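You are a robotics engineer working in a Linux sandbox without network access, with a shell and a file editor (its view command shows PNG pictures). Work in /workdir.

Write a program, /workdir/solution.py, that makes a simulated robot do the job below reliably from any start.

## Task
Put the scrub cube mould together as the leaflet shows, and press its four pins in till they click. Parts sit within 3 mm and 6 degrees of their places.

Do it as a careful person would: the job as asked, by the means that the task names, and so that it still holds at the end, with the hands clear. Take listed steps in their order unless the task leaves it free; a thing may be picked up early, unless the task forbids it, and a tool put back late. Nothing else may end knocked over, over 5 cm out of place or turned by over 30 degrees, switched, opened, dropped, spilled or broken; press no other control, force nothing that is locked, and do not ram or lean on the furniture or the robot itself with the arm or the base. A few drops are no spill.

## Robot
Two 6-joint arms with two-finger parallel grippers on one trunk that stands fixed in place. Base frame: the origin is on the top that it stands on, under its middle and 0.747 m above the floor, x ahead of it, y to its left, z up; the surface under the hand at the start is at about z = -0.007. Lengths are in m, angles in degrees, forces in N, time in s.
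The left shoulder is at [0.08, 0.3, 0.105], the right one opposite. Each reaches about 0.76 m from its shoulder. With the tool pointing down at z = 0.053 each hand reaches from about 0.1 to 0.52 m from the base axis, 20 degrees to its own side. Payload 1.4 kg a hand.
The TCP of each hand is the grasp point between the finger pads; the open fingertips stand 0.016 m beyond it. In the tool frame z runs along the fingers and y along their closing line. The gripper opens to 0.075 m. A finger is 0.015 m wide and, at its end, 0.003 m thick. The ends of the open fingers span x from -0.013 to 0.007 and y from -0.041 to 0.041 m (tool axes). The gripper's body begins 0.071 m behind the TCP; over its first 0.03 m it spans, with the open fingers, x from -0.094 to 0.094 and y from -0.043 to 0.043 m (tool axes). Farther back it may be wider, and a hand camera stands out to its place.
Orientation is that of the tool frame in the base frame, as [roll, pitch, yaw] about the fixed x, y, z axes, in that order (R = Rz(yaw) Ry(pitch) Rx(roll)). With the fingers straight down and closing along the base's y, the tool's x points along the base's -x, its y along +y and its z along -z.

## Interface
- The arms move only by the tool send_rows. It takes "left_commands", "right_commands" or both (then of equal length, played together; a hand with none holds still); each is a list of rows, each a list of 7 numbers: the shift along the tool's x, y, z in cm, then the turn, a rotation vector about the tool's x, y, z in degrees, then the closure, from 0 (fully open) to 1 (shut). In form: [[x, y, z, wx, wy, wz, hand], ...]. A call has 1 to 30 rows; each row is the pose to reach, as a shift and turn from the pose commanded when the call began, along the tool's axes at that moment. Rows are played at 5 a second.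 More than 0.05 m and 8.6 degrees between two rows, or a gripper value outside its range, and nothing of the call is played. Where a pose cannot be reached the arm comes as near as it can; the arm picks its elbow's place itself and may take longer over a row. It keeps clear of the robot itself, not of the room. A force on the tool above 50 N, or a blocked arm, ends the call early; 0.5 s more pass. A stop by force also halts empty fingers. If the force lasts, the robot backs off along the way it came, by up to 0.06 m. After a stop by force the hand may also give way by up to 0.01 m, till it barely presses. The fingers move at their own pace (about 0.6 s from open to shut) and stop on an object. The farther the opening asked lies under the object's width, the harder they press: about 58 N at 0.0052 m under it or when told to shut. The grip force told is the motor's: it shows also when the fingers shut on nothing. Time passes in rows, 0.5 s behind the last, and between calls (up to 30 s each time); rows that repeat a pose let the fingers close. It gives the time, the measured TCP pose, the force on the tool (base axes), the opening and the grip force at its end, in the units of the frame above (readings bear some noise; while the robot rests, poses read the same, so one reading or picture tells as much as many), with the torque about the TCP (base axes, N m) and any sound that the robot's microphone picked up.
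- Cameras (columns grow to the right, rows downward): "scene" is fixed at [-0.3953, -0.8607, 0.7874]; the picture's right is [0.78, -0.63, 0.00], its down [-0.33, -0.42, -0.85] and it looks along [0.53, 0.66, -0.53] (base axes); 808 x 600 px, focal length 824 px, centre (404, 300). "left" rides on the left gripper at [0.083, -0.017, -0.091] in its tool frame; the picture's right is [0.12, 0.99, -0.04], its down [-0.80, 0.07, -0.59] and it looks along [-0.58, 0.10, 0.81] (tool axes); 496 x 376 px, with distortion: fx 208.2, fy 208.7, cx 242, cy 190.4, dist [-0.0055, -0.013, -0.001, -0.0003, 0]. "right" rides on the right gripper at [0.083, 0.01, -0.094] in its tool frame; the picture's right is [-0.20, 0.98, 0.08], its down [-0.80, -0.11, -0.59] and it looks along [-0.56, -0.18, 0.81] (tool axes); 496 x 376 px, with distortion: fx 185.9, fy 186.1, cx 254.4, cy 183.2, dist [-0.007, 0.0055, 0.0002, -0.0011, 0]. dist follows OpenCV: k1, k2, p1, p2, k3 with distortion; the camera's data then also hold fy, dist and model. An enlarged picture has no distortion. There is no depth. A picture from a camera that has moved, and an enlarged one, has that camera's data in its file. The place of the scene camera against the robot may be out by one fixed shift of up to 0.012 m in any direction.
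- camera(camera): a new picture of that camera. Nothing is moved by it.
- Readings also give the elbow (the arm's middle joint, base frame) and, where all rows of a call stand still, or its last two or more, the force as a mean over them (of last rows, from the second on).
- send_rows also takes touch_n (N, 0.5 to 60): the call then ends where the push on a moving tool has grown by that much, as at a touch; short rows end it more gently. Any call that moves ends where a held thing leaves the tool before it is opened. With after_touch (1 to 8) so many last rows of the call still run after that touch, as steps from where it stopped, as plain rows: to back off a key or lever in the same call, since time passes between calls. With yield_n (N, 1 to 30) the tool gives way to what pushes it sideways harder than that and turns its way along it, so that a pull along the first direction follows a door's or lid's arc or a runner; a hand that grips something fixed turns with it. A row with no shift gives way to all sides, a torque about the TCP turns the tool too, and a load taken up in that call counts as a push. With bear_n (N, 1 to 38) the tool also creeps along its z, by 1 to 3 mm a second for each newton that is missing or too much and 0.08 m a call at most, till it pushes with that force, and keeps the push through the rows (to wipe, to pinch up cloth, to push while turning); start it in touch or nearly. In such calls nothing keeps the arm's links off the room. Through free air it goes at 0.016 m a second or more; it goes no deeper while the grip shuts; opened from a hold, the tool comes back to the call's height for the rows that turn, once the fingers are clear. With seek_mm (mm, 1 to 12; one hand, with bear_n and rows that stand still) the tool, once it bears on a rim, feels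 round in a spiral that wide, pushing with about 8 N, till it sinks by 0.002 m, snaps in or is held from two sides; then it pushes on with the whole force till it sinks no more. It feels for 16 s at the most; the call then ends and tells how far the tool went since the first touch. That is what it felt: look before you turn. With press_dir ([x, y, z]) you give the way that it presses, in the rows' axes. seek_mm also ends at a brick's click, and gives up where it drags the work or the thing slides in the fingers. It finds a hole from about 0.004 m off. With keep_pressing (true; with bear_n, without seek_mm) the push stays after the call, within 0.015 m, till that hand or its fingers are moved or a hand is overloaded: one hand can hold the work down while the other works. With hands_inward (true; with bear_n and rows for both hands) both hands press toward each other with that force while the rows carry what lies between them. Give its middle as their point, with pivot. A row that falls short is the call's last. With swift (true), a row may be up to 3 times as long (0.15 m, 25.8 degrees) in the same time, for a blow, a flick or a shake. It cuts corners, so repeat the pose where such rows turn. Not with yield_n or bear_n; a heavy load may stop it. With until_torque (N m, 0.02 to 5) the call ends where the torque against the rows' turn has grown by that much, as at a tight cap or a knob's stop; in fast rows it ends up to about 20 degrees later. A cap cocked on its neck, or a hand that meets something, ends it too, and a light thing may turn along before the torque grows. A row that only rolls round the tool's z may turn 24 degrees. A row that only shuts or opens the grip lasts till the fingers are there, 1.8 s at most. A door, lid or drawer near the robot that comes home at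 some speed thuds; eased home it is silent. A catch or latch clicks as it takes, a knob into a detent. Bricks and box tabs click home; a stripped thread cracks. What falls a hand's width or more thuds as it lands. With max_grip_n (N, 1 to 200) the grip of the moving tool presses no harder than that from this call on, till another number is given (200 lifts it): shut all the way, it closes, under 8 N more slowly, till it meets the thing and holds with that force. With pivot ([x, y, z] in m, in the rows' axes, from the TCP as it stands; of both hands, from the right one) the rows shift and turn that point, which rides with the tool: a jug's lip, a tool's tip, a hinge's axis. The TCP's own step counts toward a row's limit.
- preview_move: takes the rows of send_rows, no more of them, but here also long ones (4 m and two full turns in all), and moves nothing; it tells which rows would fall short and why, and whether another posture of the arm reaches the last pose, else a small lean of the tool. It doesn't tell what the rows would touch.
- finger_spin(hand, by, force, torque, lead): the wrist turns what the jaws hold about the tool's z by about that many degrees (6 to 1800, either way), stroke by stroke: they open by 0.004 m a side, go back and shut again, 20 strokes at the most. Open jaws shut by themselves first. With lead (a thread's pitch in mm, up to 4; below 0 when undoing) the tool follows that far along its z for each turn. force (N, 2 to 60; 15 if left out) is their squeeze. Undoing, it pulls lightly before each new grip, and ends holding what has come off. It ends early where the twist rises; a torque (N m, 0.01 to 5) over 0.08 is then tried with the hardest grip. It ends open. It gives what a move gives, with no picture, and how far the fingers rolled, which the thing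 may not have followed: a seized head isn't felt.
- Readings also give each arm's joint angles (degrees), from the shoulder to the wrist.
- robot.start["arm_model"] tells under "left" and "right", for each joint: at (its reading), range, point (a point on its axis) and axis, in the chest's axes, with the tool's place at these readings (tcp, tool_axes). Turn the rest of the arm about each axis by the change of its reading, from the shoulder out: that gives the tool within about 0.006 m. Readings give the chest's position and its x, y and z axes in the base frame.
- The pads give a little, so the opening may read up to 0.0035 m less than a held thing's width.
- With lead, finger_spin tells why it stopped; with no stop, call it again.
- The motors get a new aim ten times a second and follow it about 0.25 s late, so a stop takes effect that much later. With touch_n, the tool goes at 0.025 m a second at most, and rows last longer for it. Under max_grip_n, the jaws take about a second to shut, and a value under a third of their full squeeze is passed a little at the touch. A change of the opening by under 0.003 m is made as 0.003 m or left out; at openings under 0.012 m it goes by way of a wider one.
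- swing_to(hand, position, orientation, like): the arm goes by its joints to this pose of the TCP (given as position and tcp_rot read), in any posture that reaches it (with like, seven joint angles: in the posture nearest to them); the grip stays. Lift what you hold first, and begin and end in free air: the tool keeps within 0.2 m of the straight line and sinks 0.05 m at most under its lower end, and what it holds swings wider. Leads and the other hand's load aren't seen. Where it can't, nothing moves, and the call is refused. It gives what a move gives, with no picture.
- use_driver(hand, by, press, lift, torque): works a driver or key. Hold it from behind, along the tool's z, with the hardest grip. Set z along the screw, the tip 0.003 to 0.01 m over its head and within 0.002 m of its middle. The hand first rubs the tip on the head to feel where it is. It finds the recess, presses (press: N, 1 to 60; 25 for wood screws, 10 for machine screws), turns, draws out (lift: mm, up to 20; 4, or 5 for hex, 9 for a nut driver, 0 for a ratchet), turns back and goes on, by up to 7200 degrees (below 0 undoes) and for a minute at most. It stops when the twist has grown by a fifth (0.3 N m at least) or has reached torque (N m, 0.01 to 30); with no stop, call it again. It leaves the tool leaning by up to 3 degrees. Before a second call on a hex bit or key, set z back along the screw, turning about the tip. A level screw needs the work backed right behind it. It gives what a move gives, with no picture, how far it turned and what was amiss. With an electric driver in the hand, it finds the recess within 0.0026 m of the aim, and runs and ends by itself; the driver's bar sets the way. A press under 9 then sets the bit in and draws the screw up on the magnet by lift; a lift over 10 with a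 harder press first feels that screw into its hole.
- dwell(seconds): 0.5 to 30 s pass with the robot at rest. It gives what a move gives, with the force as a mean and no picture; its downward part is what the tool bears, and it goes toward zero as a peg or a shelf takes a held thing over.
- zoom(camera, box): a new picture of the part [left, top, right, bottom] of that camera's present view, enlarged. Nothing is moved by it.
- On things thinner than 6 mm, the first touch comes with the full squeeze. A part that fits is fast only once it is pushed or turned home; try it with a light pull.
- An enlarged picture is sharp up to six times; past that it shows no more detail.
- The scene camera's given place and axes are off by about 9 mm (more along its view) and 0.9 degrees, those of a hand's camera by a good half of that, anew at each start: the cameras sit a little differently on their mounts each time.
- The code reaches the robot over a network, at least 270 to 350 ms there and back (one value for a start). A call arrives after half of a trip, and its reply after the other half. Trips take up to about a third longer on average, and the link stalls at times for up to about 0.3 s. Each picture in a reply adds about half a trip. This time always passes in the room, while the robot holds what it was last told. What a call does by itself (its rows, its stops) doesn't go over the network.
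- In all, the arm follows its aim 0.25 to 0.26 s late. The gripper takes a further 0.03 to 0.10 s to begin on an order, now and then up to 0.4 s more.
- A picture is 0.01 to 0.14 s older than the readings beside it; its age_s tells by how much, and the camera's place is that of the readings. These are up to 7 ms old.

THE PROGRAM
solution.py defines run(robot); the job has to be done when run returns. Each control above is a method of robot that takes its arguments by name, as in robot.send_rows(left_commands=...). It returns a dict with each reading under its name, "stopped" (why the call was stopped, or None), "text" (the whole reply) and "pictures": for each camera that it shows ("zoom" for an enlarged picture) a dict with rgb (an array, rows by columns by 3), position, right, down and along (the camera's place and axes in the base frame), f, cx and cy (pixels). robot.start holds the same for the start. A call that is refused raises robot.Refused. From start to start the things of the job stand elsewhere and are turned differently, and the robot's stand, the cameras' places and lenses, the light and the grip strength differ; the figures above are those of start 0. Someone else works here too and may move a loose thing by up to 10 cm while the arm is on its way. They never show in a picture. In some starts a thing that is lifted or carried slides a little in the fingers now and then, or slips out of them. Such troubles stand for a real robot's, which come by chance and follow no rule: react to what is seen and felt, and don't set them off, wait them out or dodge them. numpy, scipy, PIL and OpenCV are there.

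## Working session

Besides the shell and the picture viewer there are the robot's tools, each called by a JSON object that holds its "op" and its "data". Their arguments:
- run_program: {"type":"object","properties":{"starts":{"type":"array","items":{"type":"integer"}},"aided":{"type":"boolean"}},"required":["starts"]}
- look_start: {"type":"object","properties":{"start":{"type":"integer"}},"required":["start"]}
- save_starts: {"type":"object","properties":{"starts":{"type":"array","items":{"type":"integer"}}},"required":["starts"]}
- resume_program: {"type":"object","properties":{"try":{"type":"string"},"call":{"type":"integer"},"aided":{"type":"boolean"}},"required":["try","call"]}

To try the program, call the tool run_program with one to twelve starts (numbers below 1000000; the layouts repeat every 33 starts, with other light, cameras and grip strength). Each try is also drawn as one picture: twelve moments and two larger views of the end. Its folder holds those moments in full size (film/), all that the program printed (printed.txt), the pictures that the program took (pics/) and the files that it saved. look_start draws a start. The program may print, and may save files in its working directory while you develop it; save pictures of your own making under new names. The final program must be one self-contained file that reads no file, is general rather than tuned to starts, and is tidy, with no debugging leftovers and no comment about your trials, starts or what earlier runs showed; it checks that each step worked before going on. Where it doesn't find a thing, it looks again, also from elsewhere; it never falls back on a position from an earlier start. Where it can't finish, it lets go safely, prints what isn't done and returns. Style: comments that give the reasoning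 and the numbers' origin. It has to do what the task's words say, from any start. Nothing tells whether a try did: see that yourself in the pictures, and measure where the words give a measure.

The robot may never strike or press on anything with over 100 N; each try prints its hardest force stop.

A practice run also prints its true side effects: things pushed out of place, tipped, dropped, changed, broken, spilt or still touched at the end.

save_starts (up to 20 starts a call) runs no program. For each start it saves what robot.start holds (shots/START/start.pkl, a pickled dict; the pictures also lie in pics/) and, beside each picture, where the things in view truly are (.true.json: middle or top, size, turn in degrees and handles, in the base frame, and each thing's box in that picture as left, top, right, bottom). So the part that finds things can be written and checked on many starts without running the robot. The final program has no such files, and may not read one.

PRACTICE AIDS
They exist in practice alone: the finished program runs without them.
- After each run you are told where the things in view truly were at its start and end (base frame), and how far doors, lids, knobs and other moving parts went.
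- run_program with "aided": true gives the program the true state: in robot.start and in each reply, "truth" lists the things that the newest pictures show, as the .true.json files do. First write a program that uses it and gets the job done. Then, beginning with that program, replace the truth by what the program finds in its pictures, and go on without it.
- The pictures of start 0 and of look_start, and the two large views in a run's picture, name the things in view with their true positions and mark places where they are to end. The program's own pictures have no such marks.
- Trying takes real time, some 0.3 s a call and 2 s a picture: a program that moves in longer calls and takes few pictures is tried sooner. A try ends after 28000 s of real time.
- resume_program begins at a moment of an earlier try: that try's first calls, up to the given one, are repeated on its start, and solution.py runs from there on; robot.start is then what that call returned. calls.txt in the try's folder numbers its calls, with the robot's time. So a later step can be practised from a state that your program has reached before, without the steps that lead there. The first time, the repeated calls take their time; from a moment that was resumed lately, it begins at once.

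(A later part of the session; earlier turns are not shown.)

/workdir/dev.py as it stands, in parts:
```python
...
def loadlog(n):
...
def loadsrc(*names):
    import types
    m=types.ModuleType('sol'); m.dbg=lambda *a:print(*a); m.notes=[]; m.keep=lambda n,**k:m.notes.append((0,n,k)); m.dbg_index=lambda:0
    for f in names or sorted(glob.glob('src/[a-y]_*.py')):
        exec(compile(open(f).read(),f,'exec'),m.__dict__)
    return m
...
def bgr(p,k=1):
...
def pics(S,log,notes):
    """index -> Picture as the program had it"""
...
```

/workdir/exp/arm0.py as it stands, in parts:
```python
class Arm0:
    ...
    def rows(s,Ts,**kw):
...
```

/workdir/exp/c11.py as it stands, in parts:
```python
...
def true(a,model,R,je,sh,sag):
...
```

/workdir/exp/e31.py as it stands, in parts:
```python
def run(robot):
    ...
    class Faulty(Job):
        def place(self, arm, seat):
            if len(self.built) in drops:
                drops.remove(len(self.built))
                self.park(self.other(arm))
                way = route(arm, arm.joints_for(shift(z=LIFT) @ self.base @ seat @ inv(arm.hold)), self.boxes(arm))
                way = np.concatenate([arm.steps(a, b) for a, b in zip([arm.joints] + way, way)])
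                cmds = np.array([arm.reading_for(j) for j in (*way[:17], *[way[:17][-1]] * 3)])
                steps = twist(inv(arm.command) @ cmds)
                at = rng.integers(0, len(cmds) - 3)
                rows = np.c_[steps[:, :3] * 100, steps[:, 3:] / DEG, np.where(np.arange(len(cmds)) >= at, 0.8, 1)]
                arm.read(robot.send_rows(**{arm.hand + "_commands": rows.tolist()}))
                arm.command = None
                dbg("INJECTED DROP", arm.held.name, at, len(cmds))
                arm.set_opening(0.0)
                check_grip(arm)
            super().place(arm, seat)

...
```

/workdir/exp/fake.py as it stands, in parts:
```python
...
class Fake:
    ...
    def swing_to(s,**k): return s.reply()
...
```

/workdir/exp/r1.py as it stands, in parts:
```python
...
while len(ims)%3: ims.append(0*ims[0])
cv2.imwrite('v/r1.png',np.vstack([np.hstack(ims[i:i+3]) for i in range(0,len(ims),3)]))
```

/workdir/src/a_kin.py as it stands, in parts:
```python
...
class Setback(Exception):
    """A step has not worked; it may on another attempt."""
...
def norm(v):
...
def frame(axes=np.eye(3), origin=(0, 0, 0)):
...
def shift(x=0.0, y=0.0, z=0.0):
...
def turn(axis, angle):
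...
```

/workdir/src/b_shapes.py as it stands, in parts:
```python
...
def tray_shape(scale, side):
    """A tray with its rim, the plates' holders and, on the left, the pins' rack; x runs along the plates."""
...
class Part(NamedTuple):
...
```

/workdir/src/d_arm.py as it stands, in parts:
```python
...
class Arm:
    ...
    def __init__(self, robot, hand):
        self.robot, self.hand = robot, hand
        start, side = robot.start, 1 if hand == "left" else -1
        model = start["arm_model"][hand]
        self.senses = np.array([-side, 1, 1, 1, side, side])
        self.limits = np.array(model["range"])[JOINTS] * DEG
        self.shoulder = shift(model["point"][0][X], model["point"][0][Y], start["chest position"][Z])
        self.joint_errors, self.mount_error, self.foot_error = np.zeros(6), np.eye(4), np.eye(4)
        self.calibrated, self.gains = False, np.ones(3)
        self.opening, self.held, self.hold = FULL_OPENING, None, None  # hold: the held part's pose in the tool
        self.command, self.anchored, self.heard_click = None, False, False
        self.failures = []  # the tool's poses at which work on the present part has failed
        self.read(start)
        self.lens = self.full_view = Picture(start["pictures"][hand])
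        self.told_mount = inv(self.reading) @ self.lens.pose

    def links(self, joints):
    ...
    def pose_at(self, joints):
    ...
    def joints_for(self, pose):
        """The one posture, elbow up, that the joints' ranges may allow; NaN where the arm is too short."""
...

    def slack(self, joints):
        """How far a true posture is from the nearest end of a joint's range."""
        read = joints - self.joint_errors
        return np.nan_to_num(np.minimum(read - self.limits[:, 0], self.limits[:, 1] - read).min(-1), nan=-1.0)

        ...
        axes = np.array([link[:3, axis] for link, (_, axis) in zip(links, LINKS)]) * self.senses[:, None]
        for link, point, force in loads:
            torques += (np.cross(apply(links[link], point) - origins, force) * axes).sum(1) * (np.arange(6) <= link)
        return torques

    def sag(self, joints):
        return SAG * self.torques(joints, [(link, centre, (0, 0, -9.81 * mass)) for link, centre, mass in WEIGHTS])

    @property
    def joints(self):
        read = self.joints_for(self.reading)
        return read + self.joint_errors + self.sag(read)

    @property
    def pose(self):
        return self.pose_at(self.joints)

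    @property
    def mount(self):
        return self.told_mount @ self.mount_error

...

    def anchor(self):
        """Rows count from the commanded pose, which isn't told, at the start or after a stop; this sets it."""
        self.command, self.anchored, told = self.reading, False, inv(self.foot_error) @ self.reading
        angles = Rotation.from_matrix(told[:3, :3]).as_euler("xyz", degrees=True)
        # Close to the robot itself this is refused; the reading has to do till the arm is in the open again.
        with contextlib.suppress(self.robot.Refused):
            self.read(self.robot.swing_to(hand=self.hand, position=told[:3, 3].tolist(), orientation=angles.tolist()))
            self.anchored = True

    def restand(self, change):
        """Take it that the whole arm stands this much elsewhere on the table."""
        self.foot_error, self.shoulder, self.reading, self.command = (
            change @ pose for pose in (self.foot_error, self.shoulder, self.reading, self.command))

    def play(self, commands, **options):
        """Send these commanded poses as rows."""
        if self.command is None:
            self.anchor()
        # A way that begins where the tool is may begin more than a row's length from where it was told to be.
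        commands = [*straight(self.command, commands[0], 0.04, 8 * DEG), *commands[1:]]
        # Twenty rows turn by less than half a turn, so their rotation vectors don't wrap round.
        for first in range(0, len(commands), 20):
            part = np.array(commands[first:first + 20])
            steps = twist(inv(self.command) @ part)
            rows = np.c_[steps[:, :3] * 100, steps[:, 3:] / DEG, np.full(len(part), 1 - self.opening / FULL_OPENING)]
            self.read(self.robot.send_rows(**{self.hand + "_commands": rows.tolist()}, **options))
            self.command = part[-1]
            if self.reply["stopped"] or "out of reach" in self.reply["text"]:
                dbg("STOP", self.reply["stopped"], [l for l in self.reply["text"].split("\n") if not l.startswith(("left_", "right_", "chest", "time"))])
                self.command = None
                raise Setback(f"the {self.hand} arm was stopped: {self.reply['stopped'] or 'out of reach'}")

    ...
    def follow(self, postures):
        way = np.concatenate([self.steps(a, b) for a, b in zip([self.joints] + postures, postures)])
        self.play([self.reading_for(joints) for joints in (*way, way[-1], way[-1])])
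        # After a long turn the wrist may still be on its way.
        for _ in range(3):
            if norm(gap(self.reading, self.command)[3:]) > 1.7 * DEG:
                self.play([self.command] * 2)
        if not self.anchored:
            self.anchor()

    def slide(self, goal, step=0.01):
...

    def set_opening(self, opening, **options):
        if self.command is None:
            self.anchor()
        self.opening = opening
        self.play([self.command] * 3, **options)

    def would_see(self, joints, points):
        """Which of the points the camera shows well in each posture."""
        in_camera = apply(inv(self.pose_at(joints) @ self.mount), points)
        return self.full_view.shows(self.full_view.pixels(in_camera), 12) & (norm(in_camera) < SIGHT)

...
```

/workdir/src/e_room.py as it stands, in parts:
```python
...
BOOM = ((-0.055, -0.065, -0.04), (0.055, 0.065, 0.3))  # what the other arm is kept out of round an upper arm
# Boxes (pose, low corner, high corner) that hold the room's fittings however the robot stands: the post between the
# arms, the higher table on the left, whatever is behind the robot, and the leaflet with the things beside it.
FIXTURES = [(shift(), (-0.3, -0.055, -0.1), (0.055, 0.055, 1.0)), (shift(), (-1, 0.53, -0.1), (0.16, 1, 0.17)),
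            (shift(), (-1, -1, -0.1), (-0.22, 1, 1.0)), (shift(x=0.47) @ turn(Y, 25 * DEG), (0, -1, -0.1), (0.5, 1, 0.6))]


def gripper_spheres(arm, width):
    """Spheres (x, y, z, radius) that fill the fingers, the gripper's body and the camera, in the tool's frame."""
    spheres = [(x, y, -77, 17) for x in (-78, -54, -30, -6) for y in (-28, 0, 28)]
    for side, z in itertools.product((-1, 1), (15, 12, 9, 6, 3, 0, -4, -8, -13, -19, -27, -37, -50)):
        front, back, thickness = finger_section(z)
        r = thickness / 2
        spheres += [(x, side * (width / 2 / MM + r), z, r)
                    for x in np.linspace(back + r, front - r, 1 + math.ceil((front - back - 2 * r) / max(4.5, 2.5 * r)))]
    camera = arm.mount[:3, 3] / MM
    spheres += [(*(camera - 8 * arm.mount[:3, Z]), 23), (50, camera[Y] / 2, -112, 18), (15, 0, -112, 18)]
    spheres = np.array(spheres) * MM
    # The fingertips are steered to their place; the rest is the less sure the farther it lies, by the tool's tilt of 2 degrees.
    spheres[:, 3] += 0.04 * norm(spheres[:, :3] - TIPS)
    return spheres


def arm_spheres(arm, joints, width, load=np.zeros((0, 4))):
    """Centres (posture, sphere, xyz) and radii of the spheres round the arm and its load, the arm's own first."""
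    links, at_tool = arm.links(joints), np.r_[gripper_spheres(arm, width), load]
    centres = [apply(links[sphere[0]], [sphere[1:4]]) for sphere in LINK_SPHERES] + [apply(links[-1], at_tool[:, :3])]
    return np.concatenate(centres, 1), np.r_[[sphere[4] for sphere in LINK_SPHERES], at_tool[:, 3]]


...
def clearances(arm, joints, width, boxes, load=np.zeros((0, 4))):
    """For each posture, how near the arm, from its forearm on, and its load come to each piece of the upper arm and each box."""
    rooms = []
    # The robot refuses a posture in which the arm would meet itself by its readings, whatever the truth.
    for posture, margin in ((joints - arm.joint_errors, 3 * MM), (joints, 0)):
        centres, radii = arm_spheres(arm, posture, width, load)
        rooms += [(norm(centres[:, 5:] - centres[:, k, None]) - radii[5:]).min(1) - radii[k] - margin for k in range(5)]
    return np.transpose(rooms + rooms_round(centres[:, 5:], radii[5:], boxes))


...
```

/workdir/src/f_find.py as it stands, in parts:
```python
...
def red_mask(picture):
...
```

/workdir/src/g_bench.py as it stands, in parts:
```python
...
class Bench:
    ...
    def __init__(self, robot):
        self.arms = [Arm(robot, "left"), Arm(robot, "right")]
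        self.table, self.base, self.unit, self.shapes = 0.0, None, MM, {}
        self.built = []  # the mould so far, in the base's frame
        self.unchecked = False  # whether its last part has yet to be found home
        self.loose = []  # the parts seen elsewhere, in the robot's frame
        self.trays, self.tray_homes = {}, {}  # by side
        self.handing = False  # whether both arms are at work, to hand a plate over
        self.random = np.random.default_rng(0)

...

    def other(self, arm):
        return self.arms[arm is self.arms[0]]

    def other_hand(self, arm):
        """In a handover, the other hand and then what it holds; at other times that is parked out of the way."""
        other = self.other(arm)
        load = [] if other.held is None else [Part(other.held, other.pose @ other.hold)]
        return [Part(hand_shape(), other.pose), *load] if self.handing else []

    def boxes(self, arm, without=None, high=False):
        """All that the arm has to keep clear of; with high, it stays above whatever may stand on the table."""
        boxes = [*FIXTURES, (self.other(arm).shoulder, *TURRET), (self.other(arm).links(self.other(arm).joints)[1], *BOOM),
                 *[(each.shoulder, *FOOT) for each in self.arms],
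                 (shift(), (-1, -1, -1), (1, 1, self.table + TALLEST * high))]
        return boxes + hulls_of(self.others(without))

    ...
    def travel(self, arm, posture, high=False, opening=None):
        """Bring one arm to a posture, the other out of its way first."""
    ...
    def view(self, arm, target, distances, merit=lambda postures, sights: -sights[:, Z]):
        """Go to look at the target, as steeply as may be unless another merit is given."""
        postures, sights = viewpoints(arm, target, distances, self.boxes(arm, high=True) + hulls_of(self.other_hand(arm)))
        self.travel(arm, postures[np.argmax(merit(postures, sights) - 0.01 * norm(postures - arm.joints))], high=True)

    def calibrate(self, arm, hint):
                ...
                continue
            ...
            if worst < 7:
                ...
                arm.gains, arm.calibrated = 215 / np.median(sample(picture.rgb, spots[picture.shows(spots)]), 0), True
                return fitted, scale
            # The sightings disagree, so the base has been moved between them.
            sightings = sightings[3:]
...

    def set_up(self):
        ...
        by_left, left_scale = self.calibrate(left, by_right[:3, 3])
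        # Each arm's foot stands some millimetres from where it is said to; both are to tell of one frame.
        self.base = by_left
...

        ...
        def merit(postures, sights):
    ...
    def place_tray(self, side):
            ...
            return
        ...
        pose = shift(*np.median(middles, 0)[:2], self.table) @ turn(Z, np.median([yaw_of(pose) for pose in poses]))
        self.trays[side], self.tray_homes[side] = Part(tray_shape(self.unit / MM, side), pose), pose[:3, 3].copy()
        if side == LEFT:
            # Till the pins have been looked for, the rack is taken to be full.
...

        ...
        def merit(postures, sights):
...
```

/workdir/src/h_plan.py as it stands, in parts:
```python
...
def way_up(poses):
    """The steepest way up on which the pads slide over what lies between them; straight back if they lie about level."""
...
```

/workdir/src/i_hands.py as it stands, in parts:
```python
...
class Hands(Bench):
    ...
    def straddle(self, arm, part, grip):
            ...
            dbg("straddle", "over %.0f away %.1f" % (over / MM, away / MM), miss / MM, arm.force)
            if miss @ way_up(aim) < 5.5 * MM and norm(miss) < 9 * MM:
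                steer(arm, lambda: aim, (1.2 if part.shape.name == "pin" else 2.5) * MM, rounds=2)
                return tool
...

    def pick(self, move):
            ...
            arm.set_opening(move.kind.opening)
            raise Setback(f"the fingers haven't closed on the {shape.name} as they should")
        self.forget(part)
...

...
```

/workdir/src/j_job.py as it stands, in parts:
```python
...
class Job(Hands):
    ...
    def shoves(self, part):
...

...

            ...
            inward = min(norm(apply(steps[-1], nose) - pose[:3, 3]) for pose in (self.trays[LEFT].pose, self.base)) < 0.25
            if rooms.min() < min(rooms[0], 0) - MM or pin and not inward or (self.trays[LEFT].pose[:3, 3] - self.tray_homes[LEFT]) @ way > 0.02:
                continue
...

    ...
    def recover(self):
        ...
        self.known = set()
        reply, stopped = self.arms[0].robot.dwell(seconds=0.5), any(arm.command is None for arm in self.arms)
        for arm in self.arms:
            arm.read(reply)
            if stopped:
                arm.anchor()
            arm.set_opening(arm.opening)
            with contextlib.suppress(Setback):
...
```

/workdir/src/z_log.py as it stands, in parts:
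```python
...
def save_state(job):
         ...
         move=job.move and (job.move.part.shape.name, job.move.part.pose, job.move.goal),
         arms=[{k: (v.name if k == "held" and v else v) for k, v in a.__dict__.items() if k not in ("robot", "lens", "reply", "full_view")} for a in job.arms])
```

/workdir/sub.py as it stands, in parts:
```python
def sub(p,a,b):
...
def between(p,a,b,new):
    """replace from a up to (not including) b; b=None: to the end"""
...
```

View /workdir/v/show.png

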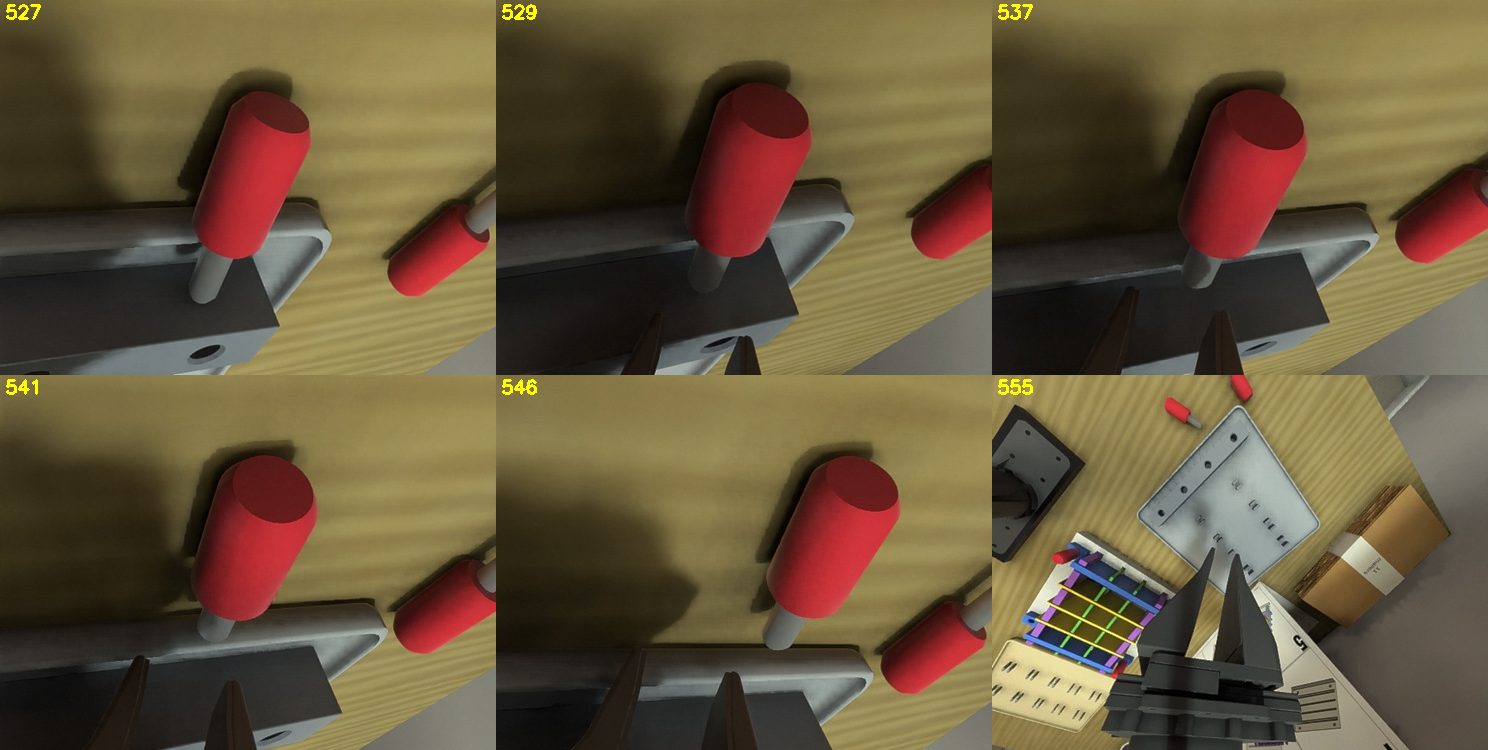

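```bash
cd /workdir && cat sub.py && cat > /tmp/p1.py <<'E'
import sys; sys.path.insert(0,'/workdir')
from sub import *
# --- the arm
sub('d','''        self.joint_errors, self.mount_error, self.foot_error = np.zeros(6), np.eye(4), np.eye(4)
''','''        self.foot = self.shoulder  # stays put when the arm is restood
        self.joint_errors, self.mount_error, self.foot_error = np.zeros(6), np.eye(4), np.eye(4)
''')
sub('d','''        self.told_mount = inv(self.reading) @ self.lens.pose
''','''        self.told_mount, self.first_reading = inv(self.reading) @ self.lens.pose, self.reading
''')
sub('d','''    def slack(self, joints):''','''    def true_links(self, joints):
        """The frames of the links as they run from the arm's true foot to the tool."""
        posture = self.joints_for(self.foot_error @ self.pose_at(joints))
        return inv(self.foot_error) @ np.array(self.links(np.where(np.isnan(posture), joints, posture)))

    def slack(self, joints):''')
sub('d','''    @property
    def joints(self):
        read = self.joints_for(self.reading)
        return read + self.joint_errors + self.sag(read)
''','''    def joints_by(self, reading):
        read = self.joints_for(reading)
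        return read + self.joint_errors + self.sag(read)

    @property
    def joints(self):
        return self.joints_by(self.reading)
''')
sub('d','''        """Take it that the whole arm stands this much elsewhere on the table."""''',
'''        """Allow for readings that are all out by this much, as if the whole arm stood elsewhere."""''')
# --- the room
sub('e','''def arm_spheres(arm, joints, width, load=np.zeros((0, 4))):
    """Centres (posture, sphere, xyz) and radii of the spheres round the arm and its load, the arm's own first."""
    links, at_tool = arm.links(joints), np.r_[gripper_spheres(arm, width), load]
''','''def arm_spheres(arm, links, width, load):
    """Centres (posture, sphere, xyz) and radii of the spheres round the arm and its load, the arm's own first."""
    at_tool = np.r_[gripper_spheres(arm, width), load]
''')
sub('e','''    for posture, margin in ((joints - arm.joint_errors, 3 * MM), (joints, 0)):
        centres, radii = arm_spheres(arm, posture, width, load)''','''    for links, margin in ((arm.links(joints - arm.joint_errors), 3 * MM), (arm.true_links(joints), 0)):
        centres, radii = arm_spheres(arm, links, width, load)''')
between('e','# Boxes (pose, low corner','\n\ndef gripper_spheres','''# Boxes (pose, low corner, high corner) that hold the room's fittings however the robot stands: the post between the
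# arms, whatever is behind the robot, and the leaflet with the things beside it.
FIXTURES = [(shift(), (-0.3, -0.055, -0.1), (0.055, 0.055, 1.0)), (shift(), (-1, -1, -0.1), (-0.22, 1, 1.0)),
            (shift(x=0.47) @ turn(Y, 25 * DEG), (0, -1, -0.1), (0.5, 1, 0.6))]
# The higher table on the left, in the frame of the left tray, which stands much alike in the room wherever the robot
# does. Till that tray has been found, the nearest place is assumed for the table.
SIDE_TABLE = ((-1, -1, -0.1), (-0.235, -0.165, 0.18))
NEAREST_TRAY = shift(0.335, 0.26) @ turn(Z, -90 * DEG)
''')
sub('g','''        boxes = [*FIXTURES, (self.other(arm).shoulder, *TURRET), (self.other(arm).links(self.other(arm).joints)[1], *BOOM),
                 *[(each.shoulder, *FOOT) for each in self.arms],
                 (shift(), (-1, -1, -1), (1, 1, self.table + TALLEST * high))]''','''        other = self.other(arm)
        boxes = [*FIXTURES, (self.tray_homes.get(LEFT, NEAREST_TRAY), *SIDE_TABLE), (arm.foot, *FOOT), (other.foot, *FOOT),
                 (other.foot, *TURRET), (other.true_links(other.joints)[1], *BOOM),
                 (shift(), (-1, -1, -1), (1, 1, self.table + TALLEST * high))]''')
sub('g','''        self.trays[side], self.tray_homes[side] = Part(tray_shape(self.unit / MM, side), pose), pose[:3, 3].copy()
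''','''        self.trays[side] = Part(tray_shape(self.unit / MM, side), pose)
        self.tray_homes.setdefault(side, pose.copy())
''')
sub('j','''(self.trays[LEFT].pose[:3, 3] - self.tray_homes[LEFT]) @ way > 0.02''','''gap(self.tray_homes[LEFT], self.trays[LEFT].pose)[:3] @ way > 0.02''')
sub('g','''                return fitted, scale
''','''                # Sightings can't tell a shift that all readings share, but in the first posture they give the tool's place truly.
                change = shift(*gap(arm.pose_at(arm.joints_by(arm.foot_error @ arm.first_reading)), arm.first_reading)[:3])
                arm.restand(change)
                dbg("restand", change[:3, 3] / MM, (change @ fitted)[:3, 3] / MM)
                return change @ fitted, scale
''')
sub('g','''        # Each arm's foot stands some millimetres from where it is said to; both are to tell of one frame.''','''        # The arms still disagree by some millimetres; both are to tell of one frame.''')
sub('g','''        self.travel(arm, postures[np.argmax(merit(postures, sights) - 0.01 * norm(postures - arm.joints))], high=True)''',
'''        # With the wrist almost over the shoulder, the readings are out by more than a centimetre.
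        folded = np.maximum(0.15 - norm(arm.links(postures)[4][:, :2, 3] - arm.shoulder[:2, 3]), 0)
        self.travel(arm, postures[np.argmax(merit(postures, sights) - 10 * folded - 0.01 * norm(postures - arm.joints))], high=True)''')
# --- hands
sub('i','''        arm.set_opening(0.0)
        dbg("gripped"''','''        arm.grip()
        dbg("gripped"''')
sub('d','''    def would_see(self''','''    def grip(self):
        """Shut softly at first: a part that is snatched into line flings its neighbours and the light tray about."""
        for force in (3, 200):
            self.set_opening(0.0, max_grip_n=force)

    def would_see(self''')
sub('i','''            if miss @ way_up(aim) < 5.5 * MM and norm(miss) < 9 * MM:
''','''            if norm(np.cross(miss, way_up(aim))) > 9 * MM:
                break  # The hand is sliding off something, which it would drag along.
            if miss @ way_up(aim) < 5.5 * MM:
''')
E
python3 /tmp/p1.py; grep -n "tray_homes\|\.shoulder\|arm_spheres" src/*.py exp/fake*.py mkresume.py exp/e31.py | cut -c1-200; python3 - <<'E'
import json,numpy as np
for s in range(40):
    th=json.load(open(f'/workdir/shots/{s}/pics/000_scene.true.json'))['things']
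    for f in ('left','right'): th+=json.load(open(f'/workdir/shots/{s}/pics/000_{f}.true.json'))['things']
    P={tuple(t['centre']):t for t in th if 'pin' in t['name']}
    print(s,sorted(t['tilt'] for t in P.values()))
E
```

```text
def sub(p,a,b):
    import glob
    p=glob.glob('src/%s_*.py'%p)[0] if len(p)==1 else p
    s=open(p).read(); assert s.count(a)==1,(p,a,s.count(a)); open(p,'w').write(s.replace(a,b))
def between(p,a,b,new):
    """replace from a up to (not including) b; b=None: to the end"""
    import glob
    p=glob.glob('src/%s_*.py'%p)[0] if len(p)==1 else p
    s=open(p).read(); assert s.count(a)==1,(p,a,s.count(a)); i=s.index(a); j=len(s) if b is None else s.index(b,i); open(p,'w').write(s[:i]+new+s[j:])
src/d_arm.py:33:        self.shoulder = shift(model["point"][0][X], model["point"][0][Y], start["chest position"][Z])
src/d_arm.py:34:        self.foot = self.shoulder  # stays put when the arm is restood
src/d_arm.py:46:        angles, frames = (joints - UPRIGHT) * self.senses, [self.shoulder]
src/d_arm.py:56:        wrist = inv(self.shoulder) @ pose @ inv(WRIST_TO_TOOL)
src/d_arm.py:128:        self.foot_error, self.shoulder, self.reading, self.command = (
src/d_arm.py:129:            change @ pose for pose in (self.foot_error, self.shoulder, self.reading, self.command))
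src/e_room.py:40:def arm_spheres(arm, links, width, load):
src/e_room.py:74:        centres, radii = arm_spheres(arm, links, width, load)
src/g_bench.py:27:        self.trays, self.tray_homes = {}, {}  # by side
src/g_bench.py:58:        boxes = [*FIXTURES, (self.tray_homes.get(LEFT, NEAREST_TRAY), *SIDE_TABLE), (arm.foot, *FOOT), (other.foot, *FOOT),
src/g_bench.py:82:        folded = np.maximum(0.15 - norm(arm.links(postures)[4][:, :2, 3] - arm.shoulder[:2, 3]), 0)
src/g_bench.py:223:        self.tray_homes.setdefault(side, pose.copy())
src/g_bench.py:239:            arm = min(self.arms, key=lambda arm: abs(arm.shoulder[Y, 3] - y - dy) + 0.3 * (arm.held is not None))
src/i_hands.py:288:        merits = np.array([ease(arm, self.base @ tools, 0, self.boxes(arm), 0.012) - norm(apply(self.base, point) - arm.shoulder[:3, 3])
src/j_job.py:91:            if rooms.min() < min(rooms[0], 0) - MM or pin and not inward or gap(self.tray_homes[LEFT], self.trays[LEFT].pose)[:3] @ way > 0.02:
mkresume.py:19:    if st["job"].get("tray"): job.trays, job.tray_homes = {1: Part(tray_shape(sc, 1), st["job"]["tray"][0][1])}, {1: job.tray_home}
0 [0, 0, 0, 0]
1 [0, 82, 90]
2 [0, 90, 90, 90]
3 [0, 90, 99, 102]
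4 [0, 5, 90, 98]
5 [0, 90, 90, 90]
6 [0, 90, 101, 102]
7 [0, 0, 90, 90]
8 [0, 0, 90]
9 [0, 0, 90]
10 [0, 0, 91]
11 [0, 0, 0, 90]
12 [0, 0, 90, 100]
13 [0, 90, 90, 90]
14 [0, 90, 90, 102]
15 [0, 0, 90]
16 [0, 0, 0, 90]
17 [0, 0, 4, 90]
18 [0, 69, 91, 102]
19 [0, 0, 84, 90]
20 [0, 0, 85, 92]
21 [0, 0, 90, 90]
22 [0, 0, 90]
23 [0, 90, 90]
24 [0, 8, 90, 90]
25 [0, 0, 90, 102]
26 [0, 0, 5, 90]
27 [0, 4, 90, 92]
28 [0, 0, 90, 95]
29 [0, 90, 90]
30 [0, 6, 90, 90]
31 [0, 90, 90, 100]
32 [0, 99, 102, 106]
33 [0, 0, 0]
34 [0, 82, 90, 90]
35 [0, 90, 90, 90]
36 [0, 98, 102]
37 [0, 5, 90, 90]
38 [0, 90, 90, 90]
39 [0, 90, 102, 102]
```

```bash
cd /workdir && cat > /tmp/p2.py <<'E'
import sys,re,glob; sys.path.insert(0,'/workdir')
from sub import *
sub('d','''        self.command, self.anchored, self.heard_click = None, False, False
''','''        self.partner, self.anchored, self.heard_click = None, False, False
''')
sub('d','''        self.told_mount, self.first_reading = inv(self.reading) @ self.lens.pose, self.reading
''','''        self.told_mount = inv(self.reading) @ self.lens.pose
        self.command = self.first_reading = self.reading
''')
between('d','    def anchor(self):','    def restand','''    def anchor(self):
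        """Rows count from the commanded pose, which isn't told, at the start or after a stop; this sets it."""
        reading, told = self.reading, inv(self.foot_error) @ self.reading
        angles = Rotation.from_matrix(told[:3, :3]).as_euler("xyz", degrees=True)
        # Close to the robot itself this is refused; the reading at the stop has to do till the arm is in the open again.
        with contextlib.suppress(self.robot.Refused):
            self.read(self.robot.swing_to(hand=self.hand, position=told[:3, 3].tolist(), orientation=angles.tolist()))
            self.command, self.anchored = reading, True

''')
sub('d','''        """Send these commanded poses as rows."""
        if self.command is None:
''','''        """Send these commanded poses as rows."""
        if not self.anchored:
''')
sub('d','''                self.command = None
''','''                for arm in (self, self.partner):
                    arm.command, arm.anchored = arm.reading, False
''')
sub('d','''                self.play([self.command] * 2)
        if not self.anchored:
            self.anchor()
''','''                self.play([self.command] * 2)
''')
between('d','    def set_opening','    def would_see','''    def set_opening(self, opening, force=200):
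        self.opening = opening
        self.play([self.command] * 3, max_grip_n=force)

    def grip(self, width):
        """Whether the fingers shut on something this wide; if not, they open again."""
        opening = self.opening
        with contextlib.suppress(Setback):
            # Softly at first: a part that is snatched into line flings its neighbours and the light tray about.
            self.set_opening(0.0, force=3)
            self.set_opening(0.0)
            dbg("gripped", self.width / MM)
            # The pads give by about a millimetre.
            if abs(self.width + MM - width) < 1.5 * MM + 0.05 * width:
                return True
        self.set_opening(opening)
        return False

''')
between('i','        arm.grip()\n','            raise Setback(f"the fingers haven','''        if not arm.grip(move.kind.width):
''')
sub('j','''        reply, stopped = self.arms[0].robot.dwell(seconds=0.5), any(arm.command is None for arm in self.arms)
''','''        reply = self.arms[0].robot.dwell(seconds=0.5)
''')
sub('j','''            if stopped:
                arm.anchor()
''','')
sub('g','''    def other(self, arm):
        return self.arms[arm is self.arms[0]]

''','')
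sub('g','''        self.arms = [Arm(robot, "left"), Arm(robot, "right")]
''','''        self.arms = left, right = Arm(robot, "left"), Arm(robot, "right")
        left.partner, right.partner = right, left
''')
for f in glob.glob('src/[a-y]_*.py'):
    s=open(f).read(); s=re.sub(r'self\.other\((\w+)\)',r'\1.partner',s); open(f,'w').write(s)
sub('z','("robot", "lens",','("robot", "partner", "lens",')
E
python3 /tmp/p2.py; grep -n "partner\|command is None" src/*.py exp/fake*.py exp/e31.py mkresume.py | cut -c1-170; cat mkresume.py; cat exp/fake.py
```

```text
src/d_arm.py:38:        self.partner, self.anchored, self.heard_click = None, False, False
src/d_arm.py:147:                for arm in (self, self.partner):
src/g_bench.py:23:        left.partner, right.partner = right, left
src/g_bench.py:49:        other = arm.partner
src/g_bench.py:55:        other = arm.partner
src/g_bench.py:73:            self.park(arm.partner)
src/i_hands.py:103:            arm.partner.held = None
src/i_hands.py:104:            arm.partner.set_opening(FULL_OPENING)
src/j_job.py:158:        shape, taker, grips = giver.held, giver.partner, setting_grips(giver.held)
src/j_job.py:177:        shape, taker, posture = giver.held, giver.partner, self.offer(giver)
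src/z_log.py:47:         arms=[{k: (v.name if k == "held" and v else v) for k, v in a.__dict__.items() if k not in ("robot", "partner", "lens", "reply", "full_view")} for
"""usage: mkresume.py rundir call -> prints python that defines restore(robot)"""
import sys,pickle,base64
from dev import *
log,notes=loadlog(sys.argv[1]); call=int(sys.argv[2])
st=[k for i,n,k in notes if n=='state' and i==call][-1]
start=st.get('start') or {k:v for k,v in log[0][2].items() if k!='truth'}
start=dict(start); start['pictures']={k:{a:b for a,b in v.items() if a!='rgb'} for k,v in start['pictures'].items()}
print('''

def restore(robot):
    import base64, pickle, types
    start, st = pickle.loads(base64.b64decode(%r))
    for v in start['pictures'].values(): v['rgb'] = np.zeros((376, 496, 3), np.uint8)
    job = Job(types.SimpleNamespace(start=start))
    sc = st['job']['unit'] / MM
    job.shapes = {"pin": pin_shape(sc), **{n: plate_shape(n, sc) for n in PLATES}}
    sh = dict(job.shapes, base=base_shape(sc))
    for k, v in st['job'].items(): setattr(job, k, [Part(sh[n], p) for n, p in v] if k in ("built", "loose", "taken") else {s: Part(tray_shape(sc, s), p) for s, p in v.items()} if k == "trays" else v)
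    if st["job"].get("tray"): job.trays, job.tray_homes = {1: Part(tray_shape(sc, 1), st["job"]["tray"][0][1])}, {1: job.tray_home}
    for a, d in zip(job.arms, st['arms']):
        a.__dict__.update(d); a.robot = robot; a.held = sh.get(a.held)
    if st.get('move'): job.move = Move(0, None, Part(sh[st['move'][0]], st['move'][1]), None, None, st['move'][2])
    return job
''' % base64.b64encode(pickle.dumps((start,st))))
"""kinematic dry run: no pictures; perception is bypassed"""
import sys,time; sys.path.insert(0,'exp')
from p1 import *
from scipy.spatial.transform import Rotation as R
class Fake:
    class Refused(Exception): pass
    def __init__(s,start):
        s.start=start; s.state=dict(start); s.calls=0; s.rows=0; s.obj=0
        s.cmd={h:S.frame(R.from_euler('xyz',start[h+'_tcp_rot'],degrees=True).as_matrix(),start[h+'_position']) for h in('left','right')}
    def reply(s):
        s.calls+=1
        for h,c in s.cmd.items(): s.state[h+'_position']=c[:3,3]; s.state[h+'_tcp_rot']=R.from_matrix(c[:3,:3]).as_euler('xyz',degrees=True)
        return dict(s.state,stopped=None,text='',heard='snap')
    def swing_to(s,**k): return s.reply()
    def send_rows(s,**k):
        for h in s.cmd:
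            if h+'_commands' in k:
                prev=np.eye(4); assert 1<=len(k[h+'_commands'])<=30
                for row in np.array(k[h+'_commands']):
                    m=S.motion(np.r_[row[:3]/100,row[3:6]*DEG]); t=S.twist(S.inv(prev)@m); prev=m; s.rows+=1
                    assert S.norm(t[:3])<.05 and S.norm(t[3:])<8.6*DEG and 0<=row[6]<=1,(t,row)
                    a=s.arms[h]; assert a.slack(a.joints_for(s.cmd[h]@m))>0,('limit',a.joints_for(s.cmd[h]@m)/DEG)
                s.cmd[h]=s.cmd[h]@m; s.state[h+'_gripper_width']=max((1-row[6])*.075,s.obj)
        return s.reply()
def dry(n,pins,plates=True):
    job,g=world(n,S.Job); rb=Fake(job.arms[0].robot.start); rb.arms={a.hand:a for a in job.arms}
    for a in job.arms: a.robot=rb; a.look=lambda *x:None
    job.refit=lambda arm,part,reach:part.pose.copy(); job.see_held=lambda arm,p=None:arm.hold; job.see_mould=lambda *a:None; job.known={*S.PLATES,'pin'}
    pick=job.pick
    def pk(move): rb.obj=move.kind.width; pick(move)
    job.pick=pk
    def add(name):
        job.fetch(name); job.deliver([a for a in job.arms if a.held][0])
    for name in S.PLATES:
        while job.open_seats(name):
            if plates: add(name)
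            else: job.built.append(S.Part(job.shapes[name],job.open_seats(name)[0]))
    job.loose=[S.Part(job.shapes['pin'],p) for p in pins(job,g)]
    for it in range(12):
        if not job.loose: break
        k=len(job.built); add('pin')
        if len(job.built)>k: rb.obj=0; job.inspect=lambda p:S.shift(z=-.01); job.forget_clicks(); job.bring_home(job.built[-1])
    assert not job.loose,'loops'
    print(n,'calls',rb.calls,'rows',rb.rows)
def somepins(job,g,flip=0):
    import json
    out=[]; n=job.n; rng=np.random.default_rng(n+100*flip)
    for t in g('locking pin'):
        hs=np.arange(0,360,3.); tilt=t['tilt']*DEG; L=25.6*job.unit; r=9.03*job.unit
        P=S.shift(*t['centre'])@S.turn(2,hs*DEG)@S.turn(1,tilt)
        dev=np.abs((hs-t['yaw'])%180-90); cost=np.minimum((dev/(3+2*abs(t['tilt']-90)))**2,9) if rng.uniform()<.6 else np.zeros(len(hs))
        P=P@S.shift(z=9.85*job.unit); pts=S.apply(S.inv(job.trays[1].pose)@P,job.shapes['pin'].points[::10])
        for lo,hi in job.trays[1].shape.hulls: cost+=np.maximum(np.minimum(pts-lo,hi-pts).min(-1).max(-1)/S.MM-.7,0)**2
        w=S.apply(P,job.shapes['pin'].points[::10]); cost+=np.maximum((.104-w[...,0].min(1))*1000,0)**2*(abs(t['centre'][1]-.3)<.11)
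        if abs(t['tilt']-90)>5 and t['tilt']>50:
            low=S.apply(S.inv(job.trays[1].pose)@P,np.outer(np.linspace(-33,-16,8) if t['tilt']>90 else np.linspace(-15,15,8),(0,0,job.unit)))
            cost+=np.abs(np.maximum(abs(low[...,0])/job.unit-115,abs(low[...,1])/job.unit-117)).min(1)**2/4
        out.append(P[np.argmin(cost+rng.uniform(0,.01,len(hs)))])
    return out
if __name__=='__main__':
    S.dbg=lambda *a: print(*a) if a[0] in('MOVE','RELAY') else None
    np.set_printoptions(precision=1)
    for n in map(int,sys.argv[1:]):
        t0=time.time(); dry(n,somepins); print('%.0fs'%(time.time()-t0))
```

```bash
cd /workdir && sed -n 1,75p src/c_vision.py; ls runs | tr '\n' ' '; cat > exp/r3.py <<'E'
import sys; sys.path.insert(0,'.')
from dev import *
S=loadsrc(); S.dbg=lambda *a:None
ims=[]
for run in sys.argv[1:]:
    log,notes=loadlog('runs/'+run)
    P=[(i,k) for i,n,k in notes if n=='pic' and 38<i<60 and k['hand']=='left' and not np.allclose(k['gains'],1)][:1]
    for i,k in P:
        p=pics(S,log,[(i,'pic',k)])[i]; m=S.red_mask(p); im=bgr(p).copy()
        cs,_=cv2.findContours(m,cv2.RETR_LIST,cv2.CHAIN_APPROX_NONE); cv2.drawContours(im,cs,-1,(255,255,0),1)
        cv2.putText(im,run[9:],(5,25),0,0.8,(0,255,255),2); ims.append(cv2.resize(im,None,fx=.75,fy=.75,interpolation=cv2.INTER_AREA))
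while len(ims)%5: ims.append(0*ims[0])
cv2.imwrite('v/r1.png',np.vstack([np.hstack(ims[i:i+5]) for i in range(0,len(ims),5)]))
E
python3 exp/r3.py $(ls runs | grep -E '^027_') $(ls runs | grep -E '^01[0-9]_' | tail -8)
```

```text
# ---------------------------------------------------------------- pictures

def colour_strength(rgb, colour):
    """Grows with the light on a face of this colour, and is nil on other colours."""
    r, g, b = rgb[..., 0], rgb[..., 1], rgb[..., 2]
    if colour == "any":
        strength = 20 * np.sqrt(rgb + 10)
    elif colour == "white":
        strength = (r + g + b) / 3 - 0.7 * (rgb.max(-1) - rgb.min(-1))
    elif colour == "black":
        strength = 255 - rgb.max(-1)
    elif colour == "grey":
        strength = 150 * np.minimum((b + 10) / (r + 10), 1.1)  # tells grey from wood in light and shade alike
    elif colour == "purple":
        strength = np.minimum(b - g, 4 * (r - g))
    elif colour == "green":
        strength = g - np.maximum(r, b)
    elif colour == "blue":
        strength = np.minimum(b - r, 4 * np.minimum(g - r, b - g))
    elif colour == "yellow":
        strength = np.minimum(g, 3 * r - 2 * g) - b
    else:
        strength = r - 1.3 * np.maximum(g, b)
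    return np.maximum(strength, 0)


class Picture:
    def __init__(self, data, gains=(1, 1, 1)):
        self.rgb = data["rgb"].astype(np.float32) * np.float32(gains)
        self.size = np.array(self.rgb.shape[1::-1])
        self.f, self.centre = data["f"], np.array([data["cx"], data["cy"]]) - 0.5
        axes = np.c_[data["right"], data["down"], data["along"]]
        self.pose = frame(Rotation.from_matrix(axes).as_matrix(), data["position"])
        self.hidden = np.zeros(self.rgb.shape[:2], np.uint8)
        self.maps = {}
        self.index = dbg_index()

    def strength(self, colour, blur=0.6):
        if (colour, blur) not in self.maps:
            self.maps[colour, blur] = colour_strength(cv2.GaussianBlur(self.rgb, (0, 0), blur), colour)
        return self.maps[colour, blur]

    def pixels(self, in_camera):
        return in_camera[..., :2] / np.maximum(in_camera[..., 2:], 0.005) * self.f + self.centre

    def project(self, points):
        return self.pixels(apply(inv(self.pose), points))

    def ray(self, uv):
        return unit(self.pose[:3, :3] @ np.r_[(np.asarray(uv) - self.centre) / self.f, 1.0])

    def hide(self, in_camera, margin):
        """Mark what a convex piece of the gripper covers; the fingertips are about 0.13 m from the camera."""
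        hull = cv2.convexHull(np.int32(self.pixels(in_camera).round()))
        cv2.fillConvexPoly(self.hidden, hull, 1)
        cv2.polylines(self.hidden, [hull], True, 1, round(2 * margin / 0.13 * self.f) + 1)

    def shows(self, uv, margin=3):
        inside = np.all((uv > margin) & (uv < self.size - 1 - margin), -1)
        at = np.clip(uv, 0, self.size - 1).round().astype(int)
        return inside & (self.hidden[at[..., 1], at[..., 0]] == 0)


def sample(image, uv):
    flat = np.float32(uv).reshape(-1, uv.shape[-2], 2)
    values = cv2.remap(image, flat, None, cv2.INTER_LINEAR, borderMode=cv2.BORDER_REPLICATE)
    return values.reshape(uv.shape[:-1] + image.shape[2:])


def blocked(eyes, points, boxes):
    """Which sight lines to the points, from one eye or from one each, pass through one of the boxes."""
    rays, eyes = points - eyes, np.reshape(eyes, (-1, 1, 3))
    rays = np.where(np.abs(rays) < 1e-9, 1e-9, rays)[:, None]
002_start1 004_start4 005_start4 006_start0 006_start12 006_start19 007_start12 008_start4 009_start0 009_start12 009_start19 009_start3 009_start5 009_start8 010_start12 010_start18 010_start27 010_start5 011_start12 011_start5 012_start12 013_start12 013_start20 014_start0 014_start1 014_start2 014_start3 014_start4 014_start5 014_start6 014_start7 015_start0 015_start10 015_start11 015_start3 015_start8 015_start9 016_start0 017_start0 018_start1 018_start10 018_start13 018_start2 018_start20 018_start27 018_start4 018_start6 019_start1 019_start10 019_start13 019_start14 019_start18 019_start2 019_start20 019_start27 019_start3 019_start4 019_start5 019_start6 020_start20 020_start4 021_start1 021_start10 021_start13 021_start14 021_start18 021_start2 021_start27 021_start3 021_start5 021_start6 022_start5 023_start11 023_start12 023_start15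 023_start16 023_start17 023_start19 023_start21 023_start7 023_start8 023_start9 024_start1 024_start20 024_start27 024_start29 024_start31 024_start6 025_start11 025_start15 025_start16 025_start21 026_start1 026_start2 026_start27 026_start29 026_start5 026_start6 027_start22 027_start23 027_start24 027_start25 027_start26 027_start28 027_start30 027_start32 027_start36 027_start37 027_start43 027_start46 028_start30 
```

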